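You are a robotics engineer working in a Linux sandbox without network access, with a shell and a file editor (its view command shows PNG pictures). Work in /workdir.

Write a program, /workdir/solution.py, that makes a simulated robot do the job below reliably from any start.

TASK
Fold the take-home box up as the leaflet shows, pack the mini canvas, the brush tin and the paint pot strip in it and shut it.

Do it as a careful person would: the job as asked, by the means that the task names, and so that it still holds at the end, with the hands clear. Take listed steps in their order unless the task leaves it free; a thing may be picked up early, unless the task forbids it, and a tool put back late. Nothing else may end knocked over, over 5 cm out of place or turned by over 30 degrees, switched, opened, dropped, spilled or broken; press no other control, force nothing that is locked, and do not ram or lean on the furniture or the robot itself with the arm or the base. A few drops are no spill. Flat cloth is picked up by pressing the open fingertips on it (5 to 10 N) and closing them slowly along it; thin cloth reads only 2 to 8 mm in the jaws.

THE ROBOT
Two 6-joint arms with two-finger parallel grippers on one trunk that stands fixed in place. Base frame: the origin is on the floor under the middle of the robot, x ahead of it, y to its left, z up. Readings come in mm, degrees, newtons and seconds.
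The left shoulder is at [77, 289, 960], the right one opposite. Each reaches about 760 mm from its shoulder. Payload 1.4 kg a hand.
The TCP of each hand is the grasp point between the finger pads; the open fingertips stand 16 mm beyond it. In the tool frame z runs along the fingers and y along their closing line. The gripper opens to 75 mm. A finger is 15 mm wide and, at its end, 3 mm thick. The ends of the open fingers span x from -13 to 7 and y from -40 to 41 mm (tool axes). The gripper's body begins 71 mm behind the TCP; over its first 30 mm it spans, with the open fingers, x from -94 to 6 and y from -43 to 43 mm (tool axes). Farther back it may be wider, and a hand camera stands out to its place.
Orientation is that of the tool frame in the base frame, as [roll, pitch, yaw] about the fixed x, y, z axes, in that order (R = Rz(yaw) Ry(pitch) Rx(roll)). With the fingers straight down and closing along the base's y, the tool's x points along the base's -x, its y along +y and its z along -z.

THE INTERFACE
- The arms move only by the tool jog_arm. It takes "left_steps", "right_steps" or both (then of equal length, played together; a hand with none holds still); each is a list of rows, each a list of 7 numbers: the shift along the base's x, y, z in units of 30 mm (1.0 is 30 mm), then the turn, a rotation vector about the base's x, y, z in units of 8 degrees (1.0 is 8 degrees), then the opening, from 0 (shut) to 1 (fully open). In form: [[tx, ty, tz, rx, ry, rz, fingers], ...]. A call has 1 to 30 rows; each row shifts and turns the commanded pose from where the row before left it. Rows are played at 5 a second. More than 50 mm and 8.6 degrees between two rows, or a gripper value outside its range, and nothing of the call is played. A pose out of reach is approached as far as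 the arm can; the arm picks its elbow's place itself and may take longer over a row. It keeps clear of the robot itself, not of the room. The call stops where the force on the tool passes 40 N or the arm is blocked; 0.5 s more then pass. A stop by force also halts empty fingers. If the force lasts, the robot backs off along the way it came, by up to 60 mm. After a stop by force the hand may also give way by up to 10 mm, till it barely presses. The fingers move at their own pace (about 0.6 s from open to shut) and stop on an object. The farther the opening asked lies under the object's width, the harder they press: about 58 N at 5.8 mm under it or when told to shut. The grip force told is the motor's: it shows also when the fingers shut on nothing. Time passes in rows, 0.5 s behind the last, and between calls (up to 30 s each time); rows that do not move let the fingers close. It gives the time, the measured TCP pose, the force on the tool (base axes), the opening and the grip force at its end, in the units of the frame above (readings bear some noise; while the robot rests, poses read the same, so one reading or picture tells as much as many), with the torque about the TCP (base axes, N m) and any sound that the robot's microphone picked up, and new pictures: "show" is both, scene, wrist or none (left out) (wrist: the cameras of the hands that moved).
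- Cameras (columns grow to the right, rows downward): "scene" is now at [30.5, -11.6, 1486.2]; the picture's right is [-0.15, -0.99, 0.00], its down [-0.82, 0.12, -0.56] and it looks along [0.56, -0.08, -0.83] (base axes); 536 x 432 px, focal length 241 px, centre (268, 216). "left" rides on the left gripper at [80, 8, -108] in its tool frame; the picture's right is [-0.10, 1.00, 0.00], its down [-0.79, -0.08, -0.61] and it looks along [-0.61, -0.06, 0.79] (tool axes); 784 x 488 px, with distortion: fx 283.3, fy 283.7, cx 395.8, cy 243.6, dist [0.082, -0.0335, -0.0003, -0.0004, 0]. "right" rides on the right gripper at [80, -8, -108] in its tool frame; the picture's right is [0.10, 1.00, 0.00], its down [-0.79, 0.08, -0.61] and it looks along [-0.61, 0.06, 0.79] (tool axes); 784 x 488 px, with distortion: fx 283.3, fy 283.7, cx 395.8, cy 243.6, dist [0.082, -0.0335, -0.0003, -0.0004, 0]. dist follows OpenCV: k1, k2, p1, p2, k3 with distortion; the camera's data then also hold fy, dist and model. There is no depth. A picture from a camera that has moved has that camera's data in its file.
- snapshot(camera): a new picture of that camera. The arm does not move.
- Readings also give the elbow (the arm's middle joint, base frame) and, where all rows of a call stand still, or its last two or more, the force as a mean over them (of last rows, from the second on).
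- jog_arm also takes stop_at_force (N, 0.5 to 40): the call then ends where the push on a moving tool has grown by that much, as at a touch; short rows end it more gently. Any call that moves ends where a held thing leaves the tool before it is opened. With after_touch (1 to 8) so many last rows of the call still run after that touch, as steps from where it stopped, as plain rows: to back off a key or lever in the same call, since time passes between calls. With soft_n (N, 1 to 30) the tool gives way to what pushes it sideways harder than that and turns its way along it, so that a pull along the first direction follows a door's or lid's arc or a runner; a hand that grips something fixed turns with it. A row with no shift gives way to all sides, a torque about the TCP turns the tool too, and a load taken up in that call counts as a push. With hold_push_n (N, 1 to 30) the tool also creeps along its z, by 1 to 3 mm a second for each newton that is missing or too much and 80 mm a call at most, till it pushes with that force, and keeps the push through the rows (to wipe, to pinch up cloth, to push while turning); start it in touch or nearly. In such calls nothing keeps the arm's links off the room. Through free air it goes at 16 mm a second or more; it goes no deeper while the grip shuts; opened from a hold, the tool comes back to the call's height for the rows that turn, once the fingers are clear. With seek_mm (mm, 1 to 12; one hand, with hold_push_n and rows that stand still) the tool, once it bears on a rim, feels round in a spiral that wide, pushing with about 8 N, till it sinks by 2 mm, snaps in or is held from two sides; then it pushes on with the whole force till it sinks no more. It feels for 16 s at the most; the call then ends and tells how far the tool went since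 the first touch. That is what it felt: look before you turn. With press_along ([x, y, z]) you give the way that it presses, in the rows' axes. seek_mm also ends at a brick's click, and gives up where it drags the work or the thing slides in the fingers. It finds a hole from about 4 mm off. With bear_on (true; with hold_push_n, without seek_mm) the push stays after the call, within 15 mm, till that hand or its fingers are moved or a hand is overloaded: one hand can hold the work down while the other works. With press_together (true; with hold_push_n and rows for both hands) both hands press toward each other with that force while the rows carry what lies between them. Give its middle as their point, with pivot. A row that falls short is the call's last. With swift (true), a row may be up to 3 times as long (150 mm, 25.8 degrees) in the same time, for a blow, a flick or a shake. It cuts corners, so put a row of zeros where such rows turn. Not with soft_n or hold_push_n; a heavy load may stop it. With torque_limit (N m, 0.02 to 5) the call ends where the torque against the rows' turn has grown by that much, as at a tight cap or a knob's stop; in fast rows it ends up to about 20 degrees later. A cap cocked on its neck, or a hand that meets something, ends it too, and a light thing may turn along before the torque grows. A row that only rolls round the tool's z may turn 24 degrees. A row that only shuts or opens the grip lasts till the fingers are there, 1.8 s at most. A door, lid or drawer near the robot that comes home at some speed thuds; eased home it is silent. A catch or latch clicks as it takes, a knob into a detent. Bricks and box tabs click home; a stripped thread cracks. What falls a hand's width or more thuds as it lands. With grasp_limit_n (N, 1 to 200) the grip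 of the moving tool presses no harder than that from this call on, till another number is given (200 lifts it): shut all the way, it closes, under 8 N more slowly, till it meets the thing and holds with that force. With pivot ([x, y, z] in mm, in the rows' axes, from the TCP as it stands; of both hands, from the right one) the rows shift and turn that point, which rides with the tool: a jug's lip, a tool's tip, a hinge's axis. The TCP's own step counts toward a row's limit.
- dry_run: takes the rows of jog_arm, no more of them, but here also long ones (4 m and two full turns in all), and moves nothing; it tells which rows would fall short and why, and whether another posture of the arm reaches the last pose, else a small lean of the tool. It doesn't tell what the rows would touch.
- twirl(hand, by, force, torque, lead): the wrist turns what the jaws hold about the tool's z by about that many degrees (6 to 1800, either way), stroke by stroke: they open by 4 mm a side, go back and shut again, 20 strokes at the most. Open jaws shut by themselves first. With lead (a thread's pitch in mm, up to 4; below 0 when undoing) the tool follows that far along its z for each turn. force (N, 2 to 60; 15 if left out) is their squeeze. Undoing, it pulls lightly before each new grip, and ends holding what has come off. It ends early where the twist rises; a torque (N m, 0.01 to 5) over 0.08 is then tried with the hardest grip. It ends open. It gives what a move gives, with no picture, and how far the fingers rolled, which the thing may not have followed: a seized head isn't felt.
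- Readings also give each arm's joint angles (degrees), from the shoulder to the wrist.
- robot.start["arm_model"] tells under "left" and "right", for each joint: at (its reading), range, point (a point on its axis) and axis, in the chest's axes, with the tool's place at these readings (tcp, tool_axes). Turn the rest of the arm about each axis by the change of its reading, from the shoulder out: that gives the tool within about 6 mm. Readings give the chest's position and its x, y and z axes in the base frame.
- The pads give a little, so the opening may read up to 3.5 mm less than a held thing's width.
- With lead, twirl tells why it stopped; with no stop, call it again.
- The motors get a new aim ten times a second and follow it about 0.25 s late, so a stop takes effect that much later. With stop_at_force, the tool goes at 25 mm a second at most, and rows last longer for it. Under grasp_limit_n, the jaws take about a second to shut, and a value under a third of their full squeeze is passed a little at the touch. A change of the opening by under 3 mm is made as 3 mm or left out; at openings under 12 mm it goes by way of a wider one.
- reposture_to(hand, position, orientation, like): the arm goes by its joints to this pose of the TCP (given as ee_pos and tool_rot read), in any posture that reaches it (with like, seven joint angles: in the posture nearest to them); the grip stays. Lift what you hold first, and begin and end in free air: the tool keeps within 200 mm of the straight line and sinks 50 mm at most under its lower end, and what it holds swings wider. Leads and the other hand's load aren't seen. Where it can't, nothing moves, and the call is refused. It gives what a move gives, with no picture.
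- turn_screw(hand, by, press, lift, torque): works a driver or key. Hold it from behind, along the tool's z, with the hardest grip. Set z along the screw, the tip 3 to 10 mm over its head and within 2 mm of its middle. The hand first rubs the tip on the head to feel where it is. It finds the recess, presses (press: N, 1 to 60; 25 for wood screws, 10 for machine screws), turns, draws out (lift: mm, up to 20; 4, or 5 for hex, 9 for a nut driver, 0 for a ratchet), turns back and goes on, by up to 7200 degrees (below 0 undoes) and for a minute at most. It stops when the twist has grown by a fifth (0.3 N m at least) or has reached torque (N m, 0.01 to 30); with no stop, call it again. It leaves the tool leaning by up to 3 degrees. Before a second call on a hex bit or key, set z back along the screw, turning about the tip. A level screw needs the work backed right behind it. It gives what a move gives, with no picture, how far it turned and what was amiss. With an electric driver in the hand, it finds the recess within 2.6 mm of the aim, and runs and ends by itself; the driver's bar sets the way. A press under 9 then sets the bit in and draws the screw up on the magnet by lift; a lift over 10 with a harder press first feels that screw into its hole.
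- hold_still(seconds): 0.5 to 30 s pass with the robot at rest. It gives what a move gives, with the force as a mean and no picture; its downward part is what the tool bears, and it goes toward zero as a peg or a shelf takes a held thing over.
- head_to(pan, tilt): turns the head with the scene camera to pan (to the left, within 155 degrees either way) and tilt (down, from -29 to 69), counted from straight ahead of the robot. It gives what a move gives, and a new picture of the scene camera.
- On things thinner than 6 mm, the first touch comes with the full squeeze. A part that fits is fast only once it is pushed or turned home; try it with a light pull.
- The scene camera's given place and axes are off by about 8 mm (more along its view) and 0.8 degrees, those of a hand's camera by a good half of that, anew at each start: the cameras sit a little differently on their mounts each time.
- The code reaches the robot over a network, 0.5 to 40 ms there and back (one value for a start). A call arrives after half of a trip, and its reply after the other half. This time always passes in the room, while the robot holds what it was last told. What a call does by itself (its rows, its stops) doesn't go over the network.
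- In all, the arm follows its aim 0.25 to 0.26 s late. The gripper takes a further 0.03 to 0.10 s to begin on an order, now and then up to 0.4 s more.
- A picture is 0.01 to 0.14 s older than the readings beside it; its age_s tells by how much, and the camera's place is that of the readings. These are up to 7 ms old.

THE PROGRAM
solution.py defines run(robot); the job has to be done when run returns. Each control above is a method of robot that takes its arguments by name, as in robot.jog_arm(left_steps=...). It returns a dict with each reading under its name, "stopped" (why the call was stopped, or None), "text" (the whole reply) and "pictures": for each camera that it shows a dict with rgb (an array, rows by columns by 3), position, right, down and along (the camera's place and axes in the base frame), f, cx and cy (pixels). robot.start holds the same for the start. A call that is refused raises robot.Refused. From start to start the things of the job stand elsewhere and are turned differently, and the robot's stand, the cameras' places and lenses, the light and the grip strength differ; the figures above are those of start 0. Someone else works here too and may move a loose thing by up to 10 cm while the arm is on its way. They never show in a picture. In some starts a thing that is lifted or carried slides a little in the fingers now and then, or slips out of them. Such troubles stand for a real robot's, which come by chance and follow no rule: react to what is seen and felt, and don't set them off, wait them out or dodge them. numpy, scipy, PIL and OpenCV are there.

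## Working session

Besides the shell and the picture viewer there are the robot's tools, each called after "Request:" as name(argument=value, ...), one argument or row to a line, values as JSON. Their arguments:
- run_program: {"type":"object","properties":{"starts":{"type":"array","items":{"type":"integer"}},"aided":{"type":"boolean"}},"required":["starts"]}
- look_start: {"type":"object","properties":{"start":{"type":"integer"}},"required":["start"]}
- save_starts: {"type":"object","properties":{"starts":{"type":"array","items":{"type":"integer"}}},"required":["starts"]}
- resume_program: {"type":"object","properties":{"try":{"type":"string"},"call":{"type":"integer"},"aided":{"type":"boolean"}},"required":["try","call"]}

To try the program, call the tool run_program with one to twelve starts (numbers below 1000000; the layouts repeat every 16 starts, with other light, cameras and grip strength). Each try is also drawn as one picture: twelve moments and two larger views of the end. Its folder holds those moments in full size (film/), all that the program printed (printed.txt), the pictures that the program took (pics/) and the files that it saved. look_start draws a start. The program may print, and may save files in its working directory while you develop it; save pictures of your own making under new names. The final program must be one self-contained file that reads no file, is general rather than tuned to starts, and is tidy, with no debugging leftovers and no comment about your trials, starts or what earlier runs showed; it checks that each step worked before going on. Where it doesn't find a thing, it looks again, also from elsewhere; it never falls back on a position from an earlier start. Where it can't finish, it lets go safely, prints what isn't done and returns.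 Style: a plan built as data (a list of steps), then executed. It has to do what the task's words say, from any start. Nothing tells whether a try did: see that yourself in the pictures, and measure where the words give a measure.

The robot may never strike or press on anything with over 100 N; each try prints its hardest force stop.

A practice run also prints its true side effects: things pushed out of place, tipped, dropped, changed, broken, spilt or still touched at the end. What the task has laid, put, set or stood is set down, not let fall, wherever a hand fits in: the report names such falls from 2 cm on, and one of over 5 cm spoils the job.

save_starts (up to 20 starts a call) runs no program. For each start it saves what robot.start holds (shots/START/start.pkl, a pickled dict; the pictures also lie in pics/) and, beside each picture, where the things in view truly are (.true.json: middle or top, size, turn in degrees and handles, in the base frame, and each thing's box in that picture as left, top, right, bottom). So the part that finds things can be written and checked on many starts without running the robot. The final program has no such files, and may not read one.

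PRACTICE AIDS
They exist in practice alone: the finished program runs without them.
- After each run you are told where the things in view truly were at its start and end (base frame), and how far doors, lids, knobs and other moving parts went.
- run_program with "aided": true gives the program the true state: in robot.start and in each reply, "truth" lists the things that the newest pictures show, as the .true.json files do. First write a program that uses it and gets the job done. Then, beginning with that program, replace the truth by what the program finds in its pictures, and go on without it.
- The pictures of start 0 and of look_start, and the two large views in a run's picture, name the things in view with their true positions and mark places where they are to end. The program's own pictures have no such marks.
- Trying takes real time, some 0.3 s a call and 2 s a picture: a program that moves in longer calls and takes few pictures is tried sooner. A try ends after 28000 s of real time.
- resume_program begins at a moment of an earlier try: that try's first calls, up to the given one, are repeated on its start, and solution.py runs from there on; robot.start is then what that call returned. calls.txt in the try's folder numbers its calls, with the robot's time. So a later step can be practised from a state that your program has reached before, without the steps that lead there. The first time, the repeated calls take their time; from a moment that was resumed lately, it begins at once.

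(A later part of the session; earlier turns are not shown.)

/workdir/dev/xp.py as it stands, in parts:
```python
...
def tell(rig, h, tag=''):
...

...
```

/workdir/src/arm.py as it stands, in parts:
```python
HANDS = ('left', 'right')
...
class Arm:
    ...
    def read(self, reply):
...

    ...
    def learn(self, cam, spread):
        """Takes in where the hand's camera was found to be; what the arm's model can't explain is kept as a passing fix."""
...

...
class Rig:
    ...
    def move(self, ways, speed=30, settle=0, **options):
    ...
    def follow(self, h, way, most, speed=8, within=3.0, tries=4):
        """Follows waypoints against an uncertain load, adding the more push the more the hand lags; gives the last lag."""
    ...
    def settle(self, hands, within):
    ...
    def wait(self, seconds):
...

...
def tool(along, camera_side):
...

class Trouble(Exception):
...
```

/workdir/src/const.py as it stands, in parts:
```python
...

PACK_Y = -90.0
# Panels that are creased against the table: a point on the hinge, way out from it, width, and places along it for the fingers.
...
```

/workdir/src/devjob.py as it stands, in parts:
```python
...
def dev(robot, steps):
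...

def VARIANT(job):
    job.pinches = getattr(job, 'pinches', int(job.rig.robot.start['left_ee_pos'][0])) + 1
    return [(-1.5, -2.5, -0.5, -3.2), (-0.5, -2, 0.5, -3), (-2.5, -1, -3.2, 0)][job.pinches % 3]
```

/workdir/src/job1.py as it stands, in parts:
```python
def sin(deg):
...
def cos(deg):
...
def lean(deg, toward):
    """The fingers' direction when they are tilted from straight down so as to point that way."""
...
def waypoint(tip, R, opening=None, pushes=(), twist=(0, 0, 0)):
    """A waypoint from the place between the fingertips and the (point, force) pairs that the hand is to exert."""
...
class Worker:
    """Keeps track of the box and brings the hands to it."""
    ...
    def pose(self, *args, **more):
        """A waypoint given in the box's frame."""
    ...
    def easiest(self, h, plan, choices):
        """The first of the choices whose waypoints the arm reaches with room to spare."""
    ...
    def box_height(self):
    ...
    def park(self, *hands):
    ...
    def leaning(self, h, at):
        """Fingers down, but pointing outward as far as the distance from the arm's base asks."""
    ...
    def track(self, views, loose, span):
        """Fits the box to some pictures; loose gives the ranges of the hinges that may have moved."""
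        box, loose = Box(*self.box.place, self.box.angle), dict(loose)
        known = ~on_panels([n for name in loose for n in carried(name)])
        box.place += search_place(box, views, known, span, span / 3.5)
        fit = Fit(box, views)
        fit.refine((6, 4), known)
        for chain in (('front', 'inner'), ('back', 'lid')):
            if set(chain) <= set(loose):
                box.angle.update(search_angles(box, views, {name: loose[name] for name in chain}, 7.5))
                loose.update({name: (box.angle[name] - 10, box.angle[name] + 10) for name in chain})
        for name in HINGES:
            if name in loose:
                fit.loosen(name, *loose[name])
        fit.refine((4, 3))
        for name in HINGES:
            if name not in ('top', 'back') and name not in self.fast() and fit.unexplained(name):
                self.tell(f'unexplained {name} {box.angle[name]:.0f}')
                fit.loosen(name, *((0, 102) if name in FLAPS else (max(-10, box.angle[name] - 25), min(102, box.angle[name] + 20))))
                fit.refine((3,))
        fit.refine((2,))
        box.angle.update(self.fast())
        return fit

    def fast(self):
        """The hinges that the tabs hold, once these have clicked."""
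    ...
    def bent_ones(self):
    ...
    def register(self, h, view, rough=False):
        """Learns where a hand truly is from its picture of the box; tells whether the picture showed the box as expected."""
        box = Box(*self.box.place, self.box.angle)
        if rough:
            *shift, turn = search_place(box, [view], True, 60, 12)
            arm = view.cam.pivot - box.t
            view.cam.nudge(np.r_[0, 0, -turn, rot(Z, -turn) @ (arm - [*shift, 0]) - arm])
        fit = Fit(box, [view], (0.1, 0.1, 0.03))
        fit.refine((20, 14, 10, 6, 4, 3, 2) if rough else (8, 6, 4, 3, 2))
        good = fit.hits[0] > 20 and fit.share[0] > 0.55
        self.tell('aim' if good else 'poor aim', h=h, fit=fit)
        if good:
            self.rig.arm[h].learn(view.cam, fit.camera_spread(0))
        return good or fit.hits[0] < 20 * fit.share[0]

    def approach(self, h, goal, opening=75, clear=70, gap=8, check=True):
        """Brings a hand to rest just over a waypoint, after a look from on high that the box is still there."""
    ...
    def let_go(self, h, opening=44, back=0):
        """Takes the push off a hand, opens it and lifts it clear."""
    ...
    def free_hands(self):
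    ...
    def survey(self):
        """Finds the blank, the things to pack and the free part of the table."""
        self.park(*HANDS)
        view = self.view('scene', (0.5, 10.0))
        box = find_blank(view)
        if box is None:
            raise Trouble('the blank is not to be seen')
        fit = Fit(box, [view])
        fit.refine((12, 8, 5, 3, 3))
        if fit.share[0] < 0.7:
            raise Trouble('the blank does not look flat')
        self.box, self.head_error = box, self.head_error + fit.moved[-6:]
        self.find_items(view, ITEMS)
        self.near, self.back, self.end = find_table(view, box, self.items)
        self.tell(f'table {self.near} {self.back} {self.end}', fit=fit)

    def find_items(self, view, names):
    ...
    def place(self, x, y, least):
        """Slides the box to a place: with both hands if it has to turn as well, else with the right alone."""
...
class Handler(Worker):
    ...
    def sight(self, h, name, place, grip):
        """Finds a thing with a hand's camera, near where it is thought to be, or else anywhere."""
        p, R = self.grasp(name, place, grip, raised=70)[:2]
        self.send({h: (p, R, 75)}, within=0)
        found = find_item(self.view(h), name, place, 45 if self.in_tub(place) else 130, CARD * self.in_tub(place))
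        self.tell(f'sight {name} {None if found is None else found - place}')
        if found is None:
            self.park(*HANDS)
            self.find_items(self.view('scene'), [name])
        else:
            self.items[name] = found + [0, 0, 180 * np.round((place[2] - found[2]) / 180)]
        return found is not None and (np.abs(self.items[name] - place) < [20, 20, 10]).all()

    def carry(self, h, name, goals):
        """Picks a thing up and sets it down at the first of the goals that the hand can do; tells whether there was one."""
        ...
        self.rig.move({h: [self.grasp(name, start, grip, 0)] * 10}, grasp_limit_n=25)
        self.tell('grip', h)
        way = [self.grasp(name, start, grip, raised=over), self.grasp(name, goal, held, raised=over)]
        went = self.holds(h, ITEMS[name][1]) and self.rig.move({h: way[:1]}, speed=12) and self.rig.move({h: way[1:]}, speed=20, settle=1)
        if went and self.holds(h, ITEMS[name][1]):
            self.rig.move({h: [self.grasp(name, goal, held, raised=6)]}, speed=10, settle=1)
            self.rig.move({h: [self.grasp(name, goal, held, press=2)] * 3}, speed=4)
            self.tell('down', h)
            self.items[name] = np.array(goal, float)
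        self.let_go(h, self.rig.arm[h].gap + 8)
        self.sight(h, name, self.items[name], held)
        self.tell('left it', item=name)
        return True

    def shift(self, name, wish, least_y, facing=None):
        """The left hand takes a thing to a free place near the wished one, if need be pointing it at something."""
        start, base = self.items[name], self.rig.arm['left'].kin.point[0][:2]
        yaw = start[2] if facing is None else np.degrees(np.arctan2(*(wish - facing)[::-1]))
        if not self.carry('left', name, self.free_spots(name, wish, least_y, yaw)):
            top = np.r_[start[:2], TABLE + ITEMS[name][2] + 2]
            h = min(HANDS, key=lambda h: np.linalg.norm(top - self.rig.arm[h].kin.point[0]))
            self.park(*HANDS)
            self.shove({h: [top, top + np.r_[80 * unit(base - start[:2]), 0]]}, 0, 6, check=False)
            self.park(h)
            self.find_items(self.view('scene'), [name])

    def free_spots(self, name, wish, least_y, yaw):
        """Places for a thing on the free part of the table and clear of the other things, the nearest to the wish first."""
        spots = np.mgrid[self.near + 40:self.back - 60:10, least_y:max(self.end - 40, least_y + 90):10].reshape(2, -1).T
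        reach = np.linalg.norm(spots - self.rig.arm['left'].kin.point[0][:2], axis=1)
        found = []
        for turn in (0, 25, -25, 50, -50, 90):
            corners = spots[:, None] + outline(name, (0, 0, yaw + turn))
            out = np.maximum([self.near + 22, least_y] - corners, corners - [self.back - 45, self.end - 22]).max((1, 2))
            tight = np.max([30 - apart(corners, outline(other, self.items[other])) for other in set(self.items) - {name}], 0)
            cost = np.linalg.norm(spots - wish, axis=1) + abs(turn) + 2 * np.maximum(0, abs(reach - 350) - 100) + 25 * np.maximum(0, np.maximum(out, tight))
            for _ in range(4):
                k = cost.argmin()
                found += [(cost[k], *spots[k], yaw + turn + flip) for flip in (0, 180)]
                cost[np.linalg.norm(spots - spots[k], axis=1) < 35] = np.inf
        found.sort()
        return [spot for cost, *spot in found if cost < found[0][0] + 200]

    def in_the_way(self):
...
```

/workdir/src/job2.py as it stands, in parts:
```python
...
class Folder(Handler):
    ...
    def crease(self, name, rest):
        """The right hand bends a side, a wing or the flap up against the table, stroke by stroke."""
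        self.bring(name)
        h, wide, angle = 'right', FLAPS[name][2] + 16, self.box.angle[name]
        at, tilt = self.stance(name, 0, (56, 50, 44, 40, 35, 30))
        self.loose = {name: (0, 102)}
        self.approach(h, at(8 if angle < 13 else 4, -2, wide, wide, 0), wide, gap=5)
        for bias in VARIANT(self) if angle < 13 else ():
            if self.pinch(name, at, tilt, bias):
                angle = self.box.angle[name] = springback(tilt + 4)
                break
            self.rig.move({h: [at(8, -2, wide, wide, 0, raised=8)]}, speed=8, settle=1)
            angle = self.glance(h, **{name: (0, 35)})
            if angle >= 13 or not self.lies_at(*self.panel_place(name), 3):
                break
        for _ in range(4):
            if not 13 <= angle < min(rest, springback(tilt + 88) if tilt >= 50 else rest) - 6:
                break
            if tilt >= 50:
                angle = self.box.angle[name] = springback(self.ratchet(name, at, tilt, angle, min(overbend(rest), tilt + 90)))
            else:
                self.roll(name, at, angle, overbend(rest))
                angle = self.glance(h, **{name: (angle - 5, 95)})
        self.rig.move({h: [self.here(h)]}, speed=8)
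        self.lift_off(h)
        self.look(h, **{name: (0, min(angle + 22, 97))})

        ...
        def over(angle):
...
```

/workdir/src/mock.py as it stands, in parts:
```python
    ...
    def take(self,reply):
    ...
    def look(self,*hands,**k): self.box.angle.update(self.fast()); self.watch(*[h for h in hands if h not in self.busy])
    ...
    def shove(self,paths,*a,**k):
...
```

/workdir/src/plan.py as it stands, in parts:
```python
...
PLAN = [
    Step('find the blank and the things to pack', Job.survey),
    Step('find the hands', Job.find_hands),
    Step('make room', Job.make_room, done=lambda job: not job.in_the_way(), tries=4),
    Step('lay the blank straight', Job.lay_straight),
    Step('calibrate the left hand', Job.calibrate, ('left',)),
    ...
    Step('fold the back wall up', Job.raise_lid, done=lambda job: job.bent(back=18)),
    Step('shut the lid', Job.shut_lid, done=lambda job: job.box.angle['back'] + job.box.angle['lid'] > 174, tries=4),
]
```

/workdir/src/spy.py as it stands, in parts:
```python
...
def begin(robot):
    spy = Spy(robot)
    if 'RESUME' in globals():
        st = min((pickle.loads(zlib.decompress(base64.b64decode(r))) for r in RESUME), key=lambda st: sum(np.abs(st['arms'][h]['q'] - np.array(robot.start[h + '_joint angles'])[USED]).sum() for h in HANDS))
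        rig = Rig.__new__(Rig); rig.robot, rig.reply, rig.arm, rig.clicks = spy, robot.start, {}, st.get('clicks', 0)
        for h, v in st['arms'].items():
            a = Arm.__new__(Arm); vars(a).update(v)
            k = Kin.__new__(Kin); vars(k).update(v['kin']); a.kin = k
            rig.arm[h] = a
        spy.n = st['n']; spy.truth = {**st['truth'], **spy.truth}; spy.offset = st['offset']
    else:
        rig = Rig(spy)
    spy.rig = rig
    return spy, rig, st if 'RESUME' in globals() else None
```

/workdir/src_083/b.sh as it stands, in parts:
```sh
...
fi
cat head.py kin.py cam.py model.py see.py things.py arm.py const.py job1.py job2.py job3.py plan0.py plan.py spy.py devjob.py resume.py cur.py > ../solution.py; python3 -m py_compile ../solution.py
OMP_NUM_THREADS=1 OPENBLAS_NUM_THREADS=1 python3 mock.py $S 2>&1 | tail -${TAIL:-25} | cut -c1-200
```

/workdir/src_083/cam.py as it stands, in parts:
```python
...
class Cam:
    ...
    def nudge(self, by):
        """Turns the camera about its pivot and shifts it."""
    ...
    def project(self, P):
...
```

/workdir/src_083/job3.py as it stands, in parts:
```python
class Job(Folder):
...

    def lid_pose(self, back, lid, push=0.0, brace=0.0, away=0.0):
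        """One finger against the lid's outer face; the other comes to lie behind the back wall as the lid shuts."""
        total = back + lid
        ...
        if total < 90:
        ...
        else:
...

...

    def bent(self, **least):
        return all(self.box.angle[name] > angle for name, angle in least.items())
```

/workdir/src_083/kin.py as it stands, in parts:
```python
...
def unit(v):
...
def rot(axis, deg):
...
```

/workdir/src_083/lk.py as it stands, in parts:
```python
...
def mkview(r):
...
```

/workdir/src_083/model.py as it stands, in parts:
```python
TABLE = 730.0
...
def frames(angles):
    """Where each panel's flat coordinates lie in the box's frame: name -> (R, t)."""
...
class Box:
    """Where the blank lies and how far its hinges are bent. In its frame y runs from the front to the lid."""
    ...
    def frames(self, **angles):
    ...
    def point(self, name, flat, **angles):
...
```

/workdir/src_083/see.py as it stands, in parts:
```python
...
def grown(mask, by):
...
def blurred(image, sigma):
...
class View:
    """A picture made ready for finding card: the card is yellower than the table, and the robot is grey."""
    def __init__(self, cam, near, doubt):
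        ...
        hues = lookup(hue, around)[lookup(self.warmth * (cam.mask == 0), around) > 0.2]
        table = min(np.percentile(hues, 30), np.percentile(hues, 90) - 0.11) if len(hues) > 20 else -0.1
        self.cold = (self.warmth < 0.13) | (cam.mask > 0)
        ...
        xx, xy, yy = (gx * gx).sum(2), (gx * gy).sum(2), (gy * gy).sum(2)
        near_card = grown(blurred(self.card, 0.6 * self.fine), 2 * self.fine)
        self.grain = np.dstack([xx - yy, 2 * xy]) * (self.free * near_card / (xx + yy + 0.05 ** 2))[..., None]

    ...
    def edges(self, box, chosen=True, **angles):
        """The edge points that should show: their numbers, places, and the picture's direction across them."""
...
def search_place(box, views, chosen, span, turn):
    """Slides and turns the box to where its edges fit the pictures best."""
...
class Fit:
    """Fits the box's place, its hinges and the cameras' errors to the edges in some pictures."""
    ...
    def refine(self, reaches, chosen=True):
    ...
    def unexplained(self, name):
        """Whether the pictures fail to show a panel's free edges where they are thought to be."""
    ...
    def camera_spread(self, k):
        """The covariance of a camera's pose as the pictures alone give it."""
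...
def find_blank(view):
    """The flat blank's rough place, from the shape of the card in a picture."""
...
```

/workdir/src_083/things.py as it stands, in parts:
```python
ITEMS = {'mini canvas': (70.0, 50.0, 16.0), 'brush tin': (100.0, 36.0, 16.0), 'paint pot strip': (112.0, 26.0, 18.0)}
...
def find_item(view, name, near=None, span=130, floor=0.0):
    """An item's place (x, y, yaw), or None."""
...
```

View /tmp/m.png

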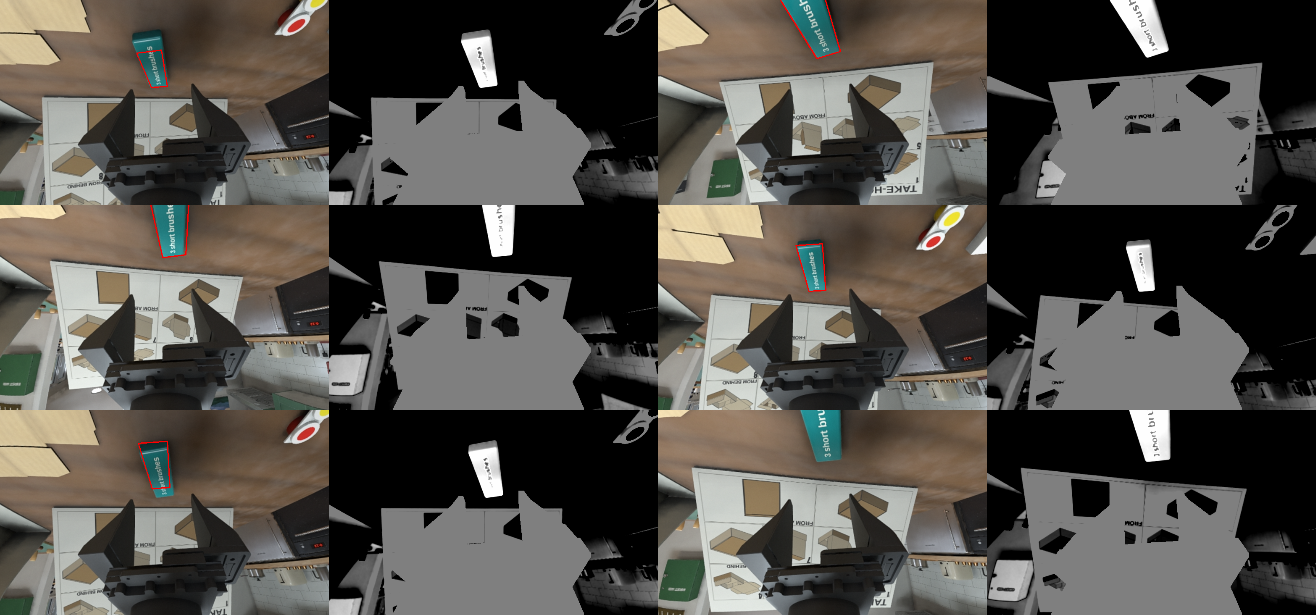

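```bash
cd /workdir/src; python3 sm.py 84 38 "fold the front" "." 70 | cut -c1-170; python3 sm.py 84 32 "near side up" "." 60 | cut -c1-170
```

```text
--- 38
== fold the front wall up and roll it over  t=620
386 aim r -0.5,-0.7,-0.3,-1.5,0.9,-1.9 lid=0
388 hold r 17,20,3 e=-1,0,-1/-0,0,0 F=1,0,25 g=0.0/36
408 up l 19,-97,46 e=1,-0,-0/-0,0,-0 F=-0,-2,-2 g=0.0/40 sideN=74 sideF=72 fearN=87 fearF=87 front=83
410 open l 19,-75,63 e=1,3,1/0,1,-0 F=0,-3,-2 g=59.4/1 fearN=97 fearF=98 front=89 top=41
412 curl 60 l 19,-68,61 e=1,6,4/1,1,-0 F=-1,-1,-1 g=56.3/0 sideF=74 fearN=108 fearF=109 front=94 top=45 inner=3
414 curl 75 l 19,-66,56 e=1,6,3/1,0,-0 F=3,-3,4 g=53.5/0 sideN=77 sideF=77 fearN=114 fearF=114 top=56 inner=7
416 curl 88 l 19,-67,55 e=1,4,8/1,-0,-1 F=2,-3,8 g=50.7/1 sideN=78 sideF=78 fearN=117 fearF=117 top=58 inner=11
422 side 1 (42, 25) r 88,42,34 e=1,0,1/-0,-1,0 F=3,-1,3 g=2.2/32 sideN=91 sideF=82 fearN=102 fearF=118 front=91 top=71 box=389,-158,731,183,0
425 nudged l 18,-68,50 e=0,3,2/0,0,-1 F=1,-4,6 g=50.7/0 fearN=98
430 side -1 (42, 25) r -87,40,33 e=-0,-1,0/-0,0,-0 F=-3,2,4 g=2.2/32 sideN=89 sideF=90 fearN=91 fearF=90 front=89 top=83
432 curl 100 l 19,-68,33 e=1,4,-11/-0,1,-0 F=2,-4,4 g=47.7/0 sideN=90 front=90 top=98 inner=13
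434 curl 108 l 20,-69,21 e=2,3,-19/-1,1,-0 F=1,-2,5 g=47.7/1 inner=29
436 low l 17,-78,14 e=-1,2,-5/2,1,0 F=-2,4,0 g=26.5/2 inner=58 box=391,-157,731,183,0
442 shut l 16,-86,16 e=-2,1,-3/3,0,0 F=-4,6,-2 g=9.7/31 sideN=88 top=70 inner=109
446 ironed l 14,-86,2 e=-4,2,-11/2,1,0 F=-1,2,20 g=10.4/10
450 ironed l 14,-87,11 e=-3,1,-2/2,1,0 F=-0,1,23 g=10.2/18 box=392,-155,732,183,0
   ! 451 stopped in row 2 (left hand): the force on the tool passed its limit a
   ! 454  left hand out of reach, approached as far as the arm can: ro
455 ironed l 21,-90,8 e=0,0,0/0,0,0 F=0,-3,2 g=9.2/9 sideF=91 top=71 box=387,-153,735,183,1
   ! 458  left hand out of reach, approached as far as the arm can: ro
459 ironed l 24,-90,7 e=0,0,0/0,0,0 F=-1,-1,5 g=9.1/11 sideF=90 top=76 inner=104 box=387,-155,732,182,0
470 look off=0.9,-1.6,0.2 fearN:82/90 fearF:79/90 bearF:98/94 top:51/76 inner:124/103 inner=103
473 aim l -0.2,0.3,0.1,1.5,0.4,1.6
   ! 474  heard: click, click
484 look off=1.1,-1.7,0.5 bearF:99/94 top:90/81 inner:90/98 sideF=89 top=81 inner=98 box=389,-154,731,182,0
--- 32
== fold the near side up t=286
176 aim r 0.2,0.5,0.4,0.6,-1.4,-0.6
186 look off=1.2,-0.5,0.3  box=450,-249,731,178,0
186 stroke sideN from 0: 35 0 1 score 7
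188 aim r -0.6,-0.2,0.0,-1.4,1.2,0.2
191 landed -1.5 w-3.5 r 111,-0,2 e=-3,0,-0/-0,1,0 F=-1,1,17 g=49.8/8 box=454,-250,731,178,0
193 tipped True w-4.5 r 108,2,15 e=-4,2,0/0,0,0 F=3,1,18 g=48.8/17 sideN=27
195 top w-4.5 r 105,2,18 e=-4,2,0/0,1,0 F=3,1,15 g=48.8/17 sideN=37
199 rolled 35 d13 to 60 g59 r 98,5,21 e=0,5,-1/1,-1,0 F=8,1,19 g=55.9/0 sideN=14
201 closed g9 r 98,5,21 e=0,5,-1/1,-1,0 F=8,0,18 g=55.9/0
206 glance off=1.2,-0.3,-0.1
208 rolled 30 d12 to 50 g61 r 106,2,19 e=5,2,-0/0,-1,-0 F=8,-1,21 g=57.6/0
210 closed g9 r 106,2,19 e=5,2,-0/0,-1,-0 F=8,0,22 g=57.6/0
214 glance off=0.7,-0.3,-0.1
216 rolled 30 d12 to 50 g61 r 107,2,20 e=6,2,0/1,-1,0 F=7,-0,21 g=59.5/0
218 closed g9 r 107,2,20 e=6,2,0/1,-1,0 F=8,-0,21 g=59.5/0
223 glance off=1.2,-0.3,-0.1
225 rolled 30 d12 to 50 g61 r 103,3,19 e=2,3,-0/1,-1,0 F=8,-1,21 g=58.3/2 sideN=44
227 closed g9 r 103,3,19 e=2,3,-0/1,-1,0 F=9,-0,21 g=58.3/2 box=456,-250,731,178,0
232 glance off=1.2,0.1,-0.1  sideN=20
239 look off=0.5,0.2,-0.1
239 stroke sideN from 21: 35 0 1 score 6
241 aim r -0.3,-0.2,0.1,-0.7,1.3,-0.6
245 rolled 30 d14 to 59 g59 r 101,2,19 e=3,2,-0/1,-1,0 F=8,1,23 g=58.0/0 sideN=49
247 closed g11 r 101,2,19 e=2,2,-0/1,-1,0 F=8,0,23 g=58.0/0
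251 glance off=0.8,0.4,-0.1  sideN=24
253 rolled 30 d15 to 64 g58 r 101,1,18 e=4,1,-0/1,-1,0 F=7,1,23 g=56.0/3 sideN=54 box=458,-250,731,178,0
255 closed g11 r 101,1,19 e=4,1,-0/1,-1,0 F=8,-0,23 g=56.0/3
260 glance off=0.9,0.5,-0.1  sideN=28
262 rolled 30 d17 to 68 g57 r 102,1,19 e=7,1,-0/1,-2,0 F=8,0,22 g=54.5/0 sideN=47 box=461,-250,731,177,0
264 closed g12 r 102,1,19 e=7,1,-0/1,-2,0 F=8,0,23 g=54.5/0
269 glance off=0.3,-0.1,0.6  sideN=28
271 rolled 30 d17 to 68 g57 r 99,-0,18 e=4,-0,-1/0,-1,0 F=8,1,23 g=53.6/0 sideN=59 box=463,-251,731,177,0
273 closed g12 r 99,-0,18 e=4,-0,-1/0,-1,0 F=8,1,22 g=53.6/0
278 glance off=1.1,0.4,0.5  sideN=31
285 look off=0.3,0.4,0.6
285 stroke sideN from 31: 30 0 -1 score 10
287 aim r 0.5,0.0,-0.2,-1.0,-2.0,-0.3
292 rolled 30 d19 to 74 g55 r 92,1,17 e=1,1,-1/-0,0,0 F=8,1,22 g=51.1/0 sideN=74
294 closed g13 r 92,1,17 e=1,1,-1/-0,0,-0 F=7,-0,22 g=51.1/0
299 glance off=2.2,1.3,1.2 sideN:36/40 sideN=40
301 rolled 30 d21 to 82 g52 r 93,3,17 e=5,3,-1/-0,-1,-0 F=7,1,21 g=47.5/0 sideN=79
308 closed g14 r 79,2,7 e=7,2,-0/-0,-1,0 F=7,-1,22 g=12.2/0 sideN=121
313 glance off=0.5,1.0,0.5  sideN=68
315 rolled 25 d42 to 91 g61 r 75,3,17 e=3,3,-0/0,-0,0 F=8,0,22 g=58.7/0 sideN=87
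321 closed g31 r 63,3,11 e=5,3,0/-0,-1,0 F=9,-0,22 g=29.3/0 sideN=129
326 glance off=0.4,0.6,0.6  sideN=75
333 look off=1.7,-0.1,0.6
```

```bash
cd /workdir; cp -r src src_084; cd src; python3 - <<'E'
import re
s=open('job3.py').read()
a=s.index('    def lid_pose('); b=s.index('    def bent(')
new='''    def lid_pose(self, back, lid, push=0.0, brace=0.0, away=0.0, low=0.0):
        """One finger against the lid's outer face, or low by its hinge; the other comes to lie behind the back wall as the lid shuts."""
        total = back + lid
        Q, t = frames({'back': back, 'lid': lid})['lid']
        if total < 90 and not low:
            front = Q @ [0, 316, -2.5 - away] + t - 45 * Z
        else:
            front = Q @ [0, 158 + (1 - low) * np.interp(total, [90, 115, 140, 158, 180], [112, 106, 56, 52, 58]), -2.5 - away] + t
        tilt = np.interp(total, [90, 140, 158, 180], [22, 38, 32.6, 12])
        rear = front + 75 * np.array([0, cos(tilt), -sin(tilt)])
        R = rot(X, -tilt) @ rot(Y, np.interp(total, [60, 130], [25, 0])) @ tool(-Z, X)
        return self.pose((front + rear) / 2, R, 75, [(front, push * Q[:, 2]), (rear, -brace * Y)])

    def fork(self, y, z, gap, inward=0.0, press=0.0):
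        """The left fingers, leaning low and one over the other, with the upper tip at y and z."""
        upper, down = np.array([10, y, z]), -gap * np.array([0, cos(58), sin(58)])
        return self.pose(upper + down / 2, tool(lean(58, (0, 1)), X), gap, [(upper + down / 2, inward * Y), (upper, -press * Z)])

    def blade(self, askew, y, z, inward=0.0, press=0.0):
        """The shut left fingers, leaning so that the back of the inner one stands upright."""
        tip = np.array([10, y, z])
        return self.pose(tip, rot(Y, askew) @ tool(lean(24, (0, 1)), X), 0, [(tip + 10 * Z, inward * Y - press * Z)])

    def swing_lid(self):
        """The left fingers hold the tub by its front wall while the right hand pushes the back wall upright and the lid over."""
        self.approach('left', self.fork(-105, 64, 20), 20, clear=80, gap=0)
        self.rig.move({'left': [self.fork(-84, 64, 20)]}, speed=6, settle=1)
        self.rig.move({'left': [self.fork(-84, 55, 20), self.fork(-84, 55, 20, 0, 11), self.fork(-83, 55, 20, 3.5, 11)]}, speed=5)
        self.tell('fork', 'left', peek=True)
        back, lid = self.box.angle['back'], self.box.angle['lid']
        low = float(lid > 20)
        behind = max(0, self.box.point('flap', [0, 361, 0])[1] - self.box.point('flap', [0, 316, 0])[1]) + 18
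        p, R = self.lid_pose(back, lid, low=low)[:2]
        self.approach('right', (p + self.box.R @ Y * behind, R), 75, clear=self.box_height() + 10, gap=0)
        rising = [self.lid_pose(b, l, 3 * s, low=low) for s, b, l in np.linspace((0, back, lid), (1, 90, max(lid, 15)), 7)]
        tipping = [self.lid_pose(90, l, 3, low=low * (1 - s)) for s, l in np.linspace((0, max(lid, 15)), (1, max(lid, 40)), 5)[1:]]
        self.rig.move({'right': [pose for pose in rising + tipping for _ in range(2)]}, speed=10)
        self.tell('over', 'right', peek=True)
        for lid in (a for a in (50, 59, 67) if a > min(lid, 60)):
            self.rig.follow('right', [self.lid_pose(90, lid, 3)], 5, within=3, tries=3)
            self.tell(f'L{lid} x={self.rig.arm["right"].extra @ self.box.R}', 'right', peek=True)
        self.box.angle.update(back=89, lid=65, bearN=90, bearF=90)

    def tuck_flap(self):
        """The left fingers sweep the flap's edge in over the front wall and stand inside that, so that it slides down them as the lid comes."""
        h, arm = 'left', self.rig.arm['left']
        at = partial(self.blade, self.easiest(h, lambda k: [self.blade(k, -130, 66), self.blade(k, -70, 46)], (0, 8, 16, 24)))
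        self.rig.move({h: [self.fork(-84, 55, 20), self.fork(-88, 61, 20), self.fork(-122, 66, 20)]}, speed=10)
        for lid in (62, 57, None):
            self.rig.move({h: [at(-130, 66), at(-118, 63)]}, speed=12, settle=1)
            self.tell('ready', h, peek=True)
            self.rig.follow(h, [at(-98, 63, 1), at(-86, 63, 2.5), at(-73, 63, 4)], 7, speed=6, within=4, tries=3)
            self.tell(f'swept x={arm.extra @ self.box.R}', h, peek=True)
            self.rig.follow(h, [at(-74, 54, 4), at(-75, 47, 4)], 7, speed=5, within=4, tries=2)
            self.tell(f'down x={arm.extra @ self.box.R}', h, peek=True)
            _, y, z = (arm.tip() - self.box.t) @ self.box.R
            if y > -86 and z < 53:
                break
            self.rig.move({h: [at(-90, 64), at(-125, 66)]}, speed=8)
            if lid is None:
                raise Trouble('the flap does not go in')
            self.rig.follow('right', [self.lid_pose(90, lid, 3)], 5, within=3, tries=3)
        self.ck('d')  # DEV
        for lid in (74, 81):
            self.rig.follow('right', [self.lid_pose(90, lid, 5, 1)], 8, within=3, tries=3)
            self.tell(f'L{lid} x={self.rig.arm["right"].extra @ self.box.R}', 'right', peek=True)
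        self.rig.move({h: [at(-77, 48), at(-84, 66), at(-110, 85)], 'right': [self.lid_pose(90, 84, 9, 1), self.lid_pose(90, 88, 9, 1)]}, speed=6)
        self.tell('out', h, peek=True)
        self.box.angle.update(lid=85, flap=90)

    def press_lid(self):
        """The left fingers press the front of the lid home and give its creases time to settle."""
        self.approach('left', self.fork(-58, 95, 0), 0, clear=95, gap=0, check=False)
        self.rig.move({'left': [self.fork(-58, 57, 0)] + [self.fork(-58, 57, 0, 0, 12)] * 3}, speed=8)
        self.tell('pressed', 'left', peek=True)
        if 'right' in self.busy:
            self.rig.move({'right': [self.lid_pose(90, 90), self.lid_pose(90, 90, away=70)]}, speed=10)
        self.rig.wait(4)
        self.rig.move({'left': [self.fork(-58, 57, 0), self.fork(-58, 110, 0)]}, speed=8)
        self.box.angle.update(back=89, lid=90, flap=88, bearN=90, bearF=90)
        self.park(*HANDS)
        self.rig.wait(8)

    def shut_lid(self):
        """Brings the lid down with its wings inside the side walls and its flap behind the front wall, and presses it home."""
        self.free_hands()
        self.loose = dict(back=(25, 91), lid=(0, 92), flap=(20, 95))
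        if self.lid_angle() < 160:
            self.swing_lid()
            self.ck('l')  # DEV
            self.tuck_flap()
        self.press_lid()
        self.look('left', back=(30, 91), lid=(0, 98))

    def lid_angle(self):
        return self.box.angle['back'] + self.box.angle['lid']

'''
open('job3.py','w').write(s[:a]+new+s[b:])

s=open('job2.py').read()
s=s.replace("for bias in VARIANT(self) if angle < 13 else ():","for bias in (-2.5, -3.2, -1.6, -2.8) if angle < 13 else ():")
open('job2.py','w').write(s)
s=open('devjob.py').read(); s=s[:s.index('\ndef VARIANT')]; open('devjob.py','w').write(s)
s=open('plan.py').read()
s=s.replace("job.box.angle['back'] + job.box.angle['lid'] > 174","job.lid_angle() > 174").replace("not job.in_the_way(), tries=4","not job.in_the_way(), tries=8")
open('plan.py','w').write(s)

s=open('see.py').read()
s=s.replace("min(np.percentile(hues, 30), np.percentile(hues, 90) - 0.11)","min(np.percentile(hues, 18), np.percentile(hues, 90) - 0.11)")
s=s.replace("near_card = grown(blurred(self.card, 0.6 * self.fine), 2 * self.fine)","near_card = np.minimum(1, 1.3 * grown(blurred(self.card, 0.6 * self.fine), 2 * self.fine))")
open('see.py','w').write(s)

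s=open('job1.py').read()
s=s.replace("""            if name not in ('top', 'back') and name not in self.fast() and fit.unexplained(name):""","""            if name not in ('top', 'back') and name not in self.fast() and (loose or self.bent_ones()) and fit.unexplained(name):""")
old=s[s.index("        box = Box(*self.box.place, self.box.angle)\n        if rough:"):s.index("        self.tell('aim' if good")]
s=s.replace(old,'''        for _ in range(3 if rough else 1):
            box = Box(*self.box.place, self.box.angle)
            if rough:
                *shift, turn = search_place(box, [view], True, 60, 12)
                arm = view.cam.pivot - box.t
                view.cam.nudge(np.r_[0, 0, -turn, rot(Z, -turn) @ (arm - [*shift, 0]) - arm])
            fit = Fit(box, [view], (0.1, 0.1, 0.03))
            fit.refine((20, 14, 10, 6, 4, 3, 2) if rough else (8, 6, 4, 3, 2))
            if fit.share[0] > 0.75:
                break
        good = fit.hits[0] > 20 and fit.share[0] > 0.55
''')
old=s[s.index("        view = self.view('scene', (0.5, 10.0))"):s.index("        self.box, self.head_error = box,")]
s=s.replace(old,'''        for pan, tilt in HEAD_TURNS:
            view = self.view('scene', (0.5, 10.0))
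            box = find_blank(view)
            if box is not None:
                fit = Fit(box, [view])
                fit.refine((12, 8, 5, 3, 3))
                if fit.share[0] > 0.6:
                    break
            self.rig.take(self.rig.robot.head_to(pan=pan, tilt=tilt))
        else:
            raise Trouble('no flat blank is to be seen')
''')
s=s.replace("""            self.items[name] = found + [0, 0, 180 * np.round((place[2] - found[2]) / 180)]
""","""            along = rot(Z, place[2])[:, 0]
            vague = abs(grip[1]) > 15 and len(self.rig.arm[h].seen) < 5
            found -= vague * np.clip((found - place) @ along, -50, 50) * 0.8 * along
            self.items[name] = found + [0, 0, 180 * np.round((place[2] - found[2]) / 180)]
""")
s=s.replace("""            self.items[name] = np.array(goal, float)
        self.let_go(h, self.rig.arm[h].gap + 8)
        self.sight(h, name, self.items[name], held)""","""            self.items[name], grip = np.array(goal, float), held
        self.let_go(h, self.rig.arm[h].gap + 8)
        self.sight(h, name, self.items[name], grip)""")
old=s[s.index("        if not self.carry('left', name, self.free_spots"):s.index("    def free_spots")]
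s=s.replace(old,'''        if np.linalg.norm(start[:2] - base) > 585 or not self.carry('left', name, self.free_spots(name, wish, least_y, yaw)):
            self.drag(name, 80 * unit(base - start[:2]))

    def drag(self, name, by):
        """Slides a thing that lies too far out for a grip, with fingertips on its top."""
        top = np.r_[self.items[name][:2], TABLE + ITEMS[name][2] + 2]
        h = min(HANDS, key=lambda h: np.linalg.norm(top - self.rig.arm[h].kin.point[0]))
        self.park(*HANDS)
        self.approach(h, waypoint(top, self.leaning(h, top)), gap=55, check=False)
        found = find_item(self.view(h), name, self.items[name], 40)
        if found is not None:
            out = unit((top - self.rig.arm[h].kin.point[0])[:2])
            off = found[:2] - top[:2]
            top[:2] += off - 0.6 * (off @ out) * out
        self.shove({h: [top, top + np.r_[by, 0]]}, 14, 6, check=False)
        self.park(h)
        self.find_items(self.view('scene'), [name])

''')
open('job1.py','w').write(s)
s=open('const.py').read()
s=s.replace("PACK_Y =","HEAD_TURNS = ((-20, 52), (0, 60), (-35, 48), (-12, 56))\nPACK_Y =")
open('const.py','w').write(s)
E
cat mock.py; cat > /tmp/a.py <<'E'
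exec(open('lk.py').read())
import pickle
L=pickle.load(open('/workdir/runs/084_start35/looks.pkl','rb'))
e=L[0]
cam=Cam.__new__(Cam); vars(cam).update(e['cam'])
v=View(cam,np.array([450,-100,TABLE]),(0.5,10.))
b=find_blank(v); print(b.place)
f=Fit(b,[v]); f.refine((12,8,5,3,3)); print(b.place,f.hits,f.share,f.moved[-6:])
e=[e for e in pickle.load(open('/workdir/runs/084_start33/looks.pkl','rb')) if e['n']==5][0]
w=Worker(type('R',(),dict(clicks=0,arm={'left':type('A',(),dict(learn=lambda *a:0))})))
w.box=Box(*e['prior']['place'],e['prior']['angle']); w.tell=lambda t,h,fit: print(t,fit.hits,fit.share,fit.moved[-6:])
v=mkview(e); t0=v.cam.t.copy(); w.register('left',v,True); print(v.cam.t-t0)
E
python3 /tmp/a.py
```

```text
import os,pickle,sys,time,json,numpy as np
os.makedirs('/tmp/mock',exist_ok=True); os.chdir('/tmp/mock')
def mock(S,verbose):
    G={'__name__':'x'}; exec(compile(open('/workdir/solution.py').read(),'solution.py','exec'),G)
    st=pickle.load(open(f'/workdir/shots/{S}/start.pkl','rb'))
    TR={}
    for cam in ('scene','left','right'): TR.update({t['name']:t for t in json.load(open(f'/workdir/shots/{S}/pics/000_{cam}.true.json'))['things']})
    T=[0.0]
    class Fake:
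        start=st; Refused=Exception
        def __getattr__(self,n):
            def f(**k):
                rows=len(k.get('left_steps') or k.get('right_steps') or [])
                T[0]+=0.2*rows+0.5*(rows>0)+k.get('seconds',0)
                return dict({a:b for a,b in st.items() if a!='truth'},stopped=None,text='time_s',left_finger_force=10,right_finger_force=10)
            return f
    def take(self,reply):
        self.reply=reply
        for a in self.arm.values(): a.q=a.goal+a.flex(a.goal,a.load); a.gap=max(a.opening,2.5); a.squeeze=10
    W=G['Worker']; G['Rig'].take=take; G['Rig'].settle=lambda *a,**k: False
    NEAR={0:364,1:292,2:352,3:225,4:225,5:256,6:192,7:250,8:215,9:292,10:196,11:260,12:264,13:240,14:360,15:240}
    def survey(self):
        self.park('left','right'); b=TR['take-home box']; self.box=G['Box'](*b['centre'][:2],b['yaw']%360)
        self.items={n:np.array([*TR[n]['centre'][:2],TR[n]['yaw']]) for n in G['ITEMS']}
        self.near=NEAR[S]; self.back=self.near+365; self.end=b['centre'][1]+600
    def look(self,*hands,**k): self.box.angle.update(self.fast()); self.watch(*[h for h in hands if h not in self.busy])
    def reg(self,h,*a,**k): self.rig.arm[h].seen=self.rig.arm[h].seen or [0]; return True
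    class V: cam=type('C',(),dict(rgb=np.zeros((488,784,3),np.uint8)))
    W.survey,W.look,W.register=survey,look,reg
    W.view=lambda *a,**k: V; W.find_items=W.confirm=lambda *a,**k: None; W.holds=lambda *a: True
    W.tell=lambda self,tag,*a,**k: verbose and tag.startswith(('stroke','rolled')) and print('  ',tag)
    G['Rig'].picture=lambda *a: V.cam
    G['find_item']=lambda view,name,near,*a: np.array(near,float)
    W.lay_straight=lambda self: self.place(self.station()[0],G['WORK_Y'],self.station()[1])
    J=G['Job']
    def after(name,fn):
        f=getattr(J,name)
        def g(self,*a): f(self,*a); fn(self,*a)
        g.__name__=name; setattr(J,name,g)
    def gl(self,h,**l):
        for n in l: a=self.box.angle[n]=39 if l[n][0]<30 else 67 if l[n][0]<50 else 77; return a
    W.glance=gl
    def sl(self): self.box.angle.update(lid=70); return 70
    J.see_lid=sl
    sh=J.shove
    def shove(self,paths,*a,**k):
        sh(self,paths,*a,**k)
        if k.get('check') is False:
            n=min(self.items,key=lambda n: np.linalg.norm(self.items[n][:2]-list(paths.values())[0][0][:2])); self.items[n][:2]=list(paths.values())[0][-1][:2]; print('   shoved',n)
    J.shove=shove
    after('tuck',lambda self,n,rest: self.box.angle.update({n:rest-(10 if self.box.angle['front']<70 else 0)}))
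    after('bend_top',lambda self: self.box.angle.update(top=46))
    after('raise_front',lambda self: self.box.angle.update(front=90))
    after('bear_down',lambda self: setattr(self.rig,'clicks',2))
    G['find_tips']=G['Arm'].refit=lambda *a: None
    G['PLAN'][:]=[s._replace(action=getattr(G['Job'],{'survey':'survey'}.get(s.action.__name__,s.action.__name__))) for s in G['PLAN']]
    G['Spy'].ckpt=lambda *a,**k: None; G['Spy'].save=lambda s: None; G['Spy'].state=lambda *s: ''
    G['MOCK']=True
    BOX={'body':([-94,-43,-150],[6,43,-71]),'cam':([62,-22,-126],[98,22,-92]),'wrist':([-84,-40,-270],[-4,40,-150]),'fing':([-64,-23,-71],[7,23,-45])}
    JOB=[]; WORST={}
    init=W.__init__
    def ini(self,*a): init(self,*a); JOB.append(self)
    W.__init__=ini
    def pts(lo,hi,n=4): return np.stack(np.meshgrid(*[np.linspace(a,b,n) for a,b in zip(lo,hi)]),-1).reshape(-1,3)
    def dist(P,lo,hi): return np.linalg.norm(np.maximum(0,np.maximum(lo-P,P-hi)),axis=1).min()
    def note(k,d):
        if d<10:
            import inspect
            f=sys._getframe(); names=[]
            while f and f.f_code.co_name!='perform':
                if f.f_code.co_filename=='solution.py': names.append(f.f_code.co_name)
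                f=f.f_back
            k=k+('/'.join(names[::-1][1:4]),)
        if d<WORST.get(k,1e9): WORST[k]=d
    play=G['Rig'].play
    def pl(self,paths,**k):
        j=JOB[0]; O={}
        if j.box is None or os.environ.get('FAST'): return play(self,paths,**k)
        for name,(R,t) in j.box.world_frames().items():
            poly=np.array(G['PANELS'][name][3],float)
            P=np.concatenate([np.linspace(a,b,10) for a,b in zip(poly,np.roll(poly,-1,0))])
            O[name]=np.c_[P,np.full(len(P),1.4)]@R.T+t
        n=max(len(p) for p in paths.values())
        for i in list(range(0,n,3))+[n-1]:
            S_={}
            for h,a in self.arm.items():
                q,g=(paths[h][min(i,len(paths[h])-1)][:2]) if h in paths else (a.goal,a.opening)
                S_[h]=(*a.true(q,0*q),g)
            for h in paths:
                p,R,g=S_[h]; po,Ro,_=S_['left' if h=='right' else 'right']
                for part,(lo,hi) in BOX.items():
                    lo,hi=np.array(lo,float),np.array(hi,float)
                    if part=='fing': lo[1]-=g/2; hi[1]+=g/2
                    Wp=pts(lo,hi)@R.T+p
                    note((h[0],part,'table'),Wp[:,2].min()-730)
                    note((h[0],part,'BACK'),np.maximum(j.back+0.3*(Wp[:,2]-730)-Wp[:,0],Wp[:,2]-1000).min()-10)
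                    if Wp[:,2].min()<990:
                        for name,P in O.items(): note((h[0],part,name),dist((P-p)@R,lo,hi)+6)
                    if np.linalg.norm(p-po)<400:
                        for o,(l2,h2) in BOX.items(): note((h[0],part,'other-'+o),dist((Wp-po)@Ro,np.array(l2),np.array(h2))-15)
        return play(self,paths,**k)
    G['Rig'].play=pl
    def report(step):
        w=sorted((d,k) for k,d in WORST.items() if d<10)[:3]; WORST.clear()
        if w: print('  near:',step.what[:28],[(' '.join(k),round(d)) for d,k in w])
    G['AFTER']=report
    import io,contextlib
    t=time.time(); text=io.StringIO()
    with contextlib.redirect_stdout(text): G['run'](Fake())
    L=[l for l in text.getvalue().split('\n') if l and not l.startswith('END') and not l.startswith('==')]
    L=[l for i,l in enumerate(L) if l not in L[:i]]
    return '\n'.join(L+[f'mock {S}: sim {T[0]:.0f}s cpu {time.time()-t:.1f}s'])
if __name__=='__main__':
    from multiprocessing import Pool
    os.environ['OMP_NUM_THREADS']='1'
    S=[int(a) for a in sys.argv[1:]] or [3]
    print('\n'.join(Pool(2).starmap(mock,[(s,bool(os.environ.get('V'))) for s in S])))
[ 424. -114.  177.]
[ 427.2 -116.9  176.7] [277] [0.9] [-0.4 -0.5  0.  -0.4  0.3 -9.9]
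poor aim [118] [0.5] [0.3 1.6 0.8 0.2 0.5 8. ]
[39.7 86.1 -9.3]
```

```bash
cd /workdir/src; cat > /tmp/a.py <<'E'
exec(open('lk.py').read())
import pickle,glob
w=Worker(type('R',(),dict(clicks=0,arm={h:type('A',(),dict(learn=lambda *a:0)) for h in HANDS})))
e=[e for e in pickle.load(open('/workdir/runs/084_start33/looks.pkl','rb')) if e['n']==5][0]
w.box=Box(*e['prior']['place'],e['prior']['angle']); w.tell=lambda t,h,fit: print(t,fit.hits,fit.share,fit.moved[-6:])
v=mkview(e); im=v.cam.rgb[...,::-1].copy()
for u in v.cam.project(v.edges(w.box)[1]): cv2.circle(im,tuple(np.int32(u)),1,(0,0,255),-1)
print(search_place(w.box,[v],True,60,12),search_place(w.box,[v],True,100,12))
w.register('left',v,True)
for u in v.cam.project(v.edges(w.box)[1]): cv2.circle(im,tuple(np.int32(u)),1,(0,255,0),-1)
cv2.imwrite('/tmp/m.png',im)
E
python3 /tmp/a.py
```

```text
[  0.  -60.    5.5] [  5.  -70.    5.5]
poor aim [118] [0.5] [0.3 1.6 0.8 0.2 0.5 8. ]
```

View /tmp/m.png

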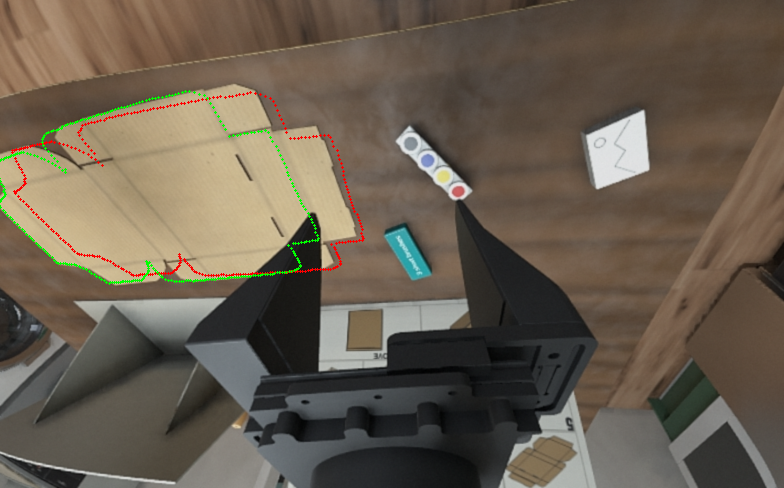

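```bash
cd /workdir/src; python3 - <<'E'
s=open('job1.py').read()
old=s[s.index("        for _ in range(3 if rough else 1):"):s.index("        good = fit.hits[0] > 20")]
s=s.replace(old,'''        fits = []
        for height in (0, -25, 25, -45) if rough else (0,):
            box, trial = Box(*self.box.place, self.box.angle), deepcopy(view)
            if rough:
                trial.cam.nudge(np.r_[0, 0, 0, height * Z])
                *shift, turn = search_place(box, [trial], True, 60, 12)
                arm = trial.cam.pivot - box.t
                trial.cam.nudge(np.r_[0, 0, -turn, rot(Z, -turn) @ (arm - [*shift, 0]) - arm])
            fits.append(Fit(box, [trial], (0.1, 0.1, 0.03)))
            fits[-1].refine((20, 14, 10, 6, 4, 3, 2) if rough else (8, 6, 4, 3, 2))
            if fits[-1].share[0] > 0.8:
                break
        fit = max(fits, key=lambda fit: fit.share[0])
''')
s=s.replace("self.rig.arm[h].learn(view.cam, fit.camera_spread(0))","self.rig.arm[h].learn(fit.views[0].cam, fit.camera_spread(0))")
open('job1.py','w').write(s)
E
python3 /tmp/a.py
cat > /tmp/body.py <<'E'
CAP = 1700
def SKIP(step, t, job):
    return False
def run(robot):
    dev(robot, PLAN)
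E
sed -i "s/    def sl(self): .*/    pass/; s/    J.see_lid=sl//" mock.py
S="0 5 6 14" ./b.sh - < /tmp/body.py
```

```text
[  0.  -60.    5.5] [  5.  -70.    5.5]
aim [249] [1.] [ 2.4  0.8 -0.8  5.6 -1.8 26. ]
   shoved brush tin
  near: turn the far front ear in [('r cam other-body turn_panel/move', 5)]
  near: fold the front wall up and r [('l body inner iron/move', 6), ('l body inner let_go/move', 6), ('l fing inner iron/move', 6)]
  near: shut the lid [('r fing flap swing_lid/move', 6)]
mock 0: sim 1302s cpu 33.1s
  near: turn the far front ear in [('r cam other-body turn_panel/move', 5), ('r cam other-body turn_panel/approach/go', 5)]
  near: fold the front wall up and r [('l body inner iron/move', 6), ('l body inner let_go/move', 6), ('l fing inner iron/move', 6)]
  near: shut the lid [('r fing flap swing_lid/move', 6)]
mock 5: sim 1125s cpu 24.2s
  near: fold the far side up [('r fing BACK pinch/move', 3), ('r fing BACK pinch/untilt/move', 4), ('r fing BACK approach/go/move', 5)]
  near: turn the far front ear in [('r cam other-body turn_panel/move', 5), ('r cam other-body turn_panel/approach/go', 5)]
  near: fold the front wall up and r [('l body inner iron/move', 6), ('l body inner let_go/move', 6), ('l fing inner iron/move', 6)]
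  near: shut the lid [('r fing flap swing_lid/move', 6)]
mock 6: sim 1127s cpu 26.3s
   shoved brush tin
   shoved paint pot strip
  near: turn the far front ear in [('r cam other-body turn_panel/move', 5)]
  near: fold the front wall up and r [('l body inner iron/move', 6), ('l body inner let_go/move', 6), ('l fing inner iron/move', 6)]
  near: shut the lid [('r fing flap swing_lid/move', 6)]
mock 14: sim 1300s cpu 34.6s
```

```bash
cd /workdir/src; cat > /tmp/body.py <<'E'
CAP = 1700
def run(robot):
    dev(robot, PLAN if 'MOCK' in globals() else [('shut_lid',)])
E
sed -i "s/    if 'RESUME' in globals():/    if 'RESUME' in globals() and 'MOCK' not in globals():/; s/st if 'RESUME' in globals() else None/st if 'RESUME' in globals() and 'MOCK' not in globals() else None/" spy.py
S="5" FAST=1 ./b.sh "84:37:26" < /tmp/body.py
```

```text
084_start37 call 769
mock 5: sim 1125s cpu 18.8s
```

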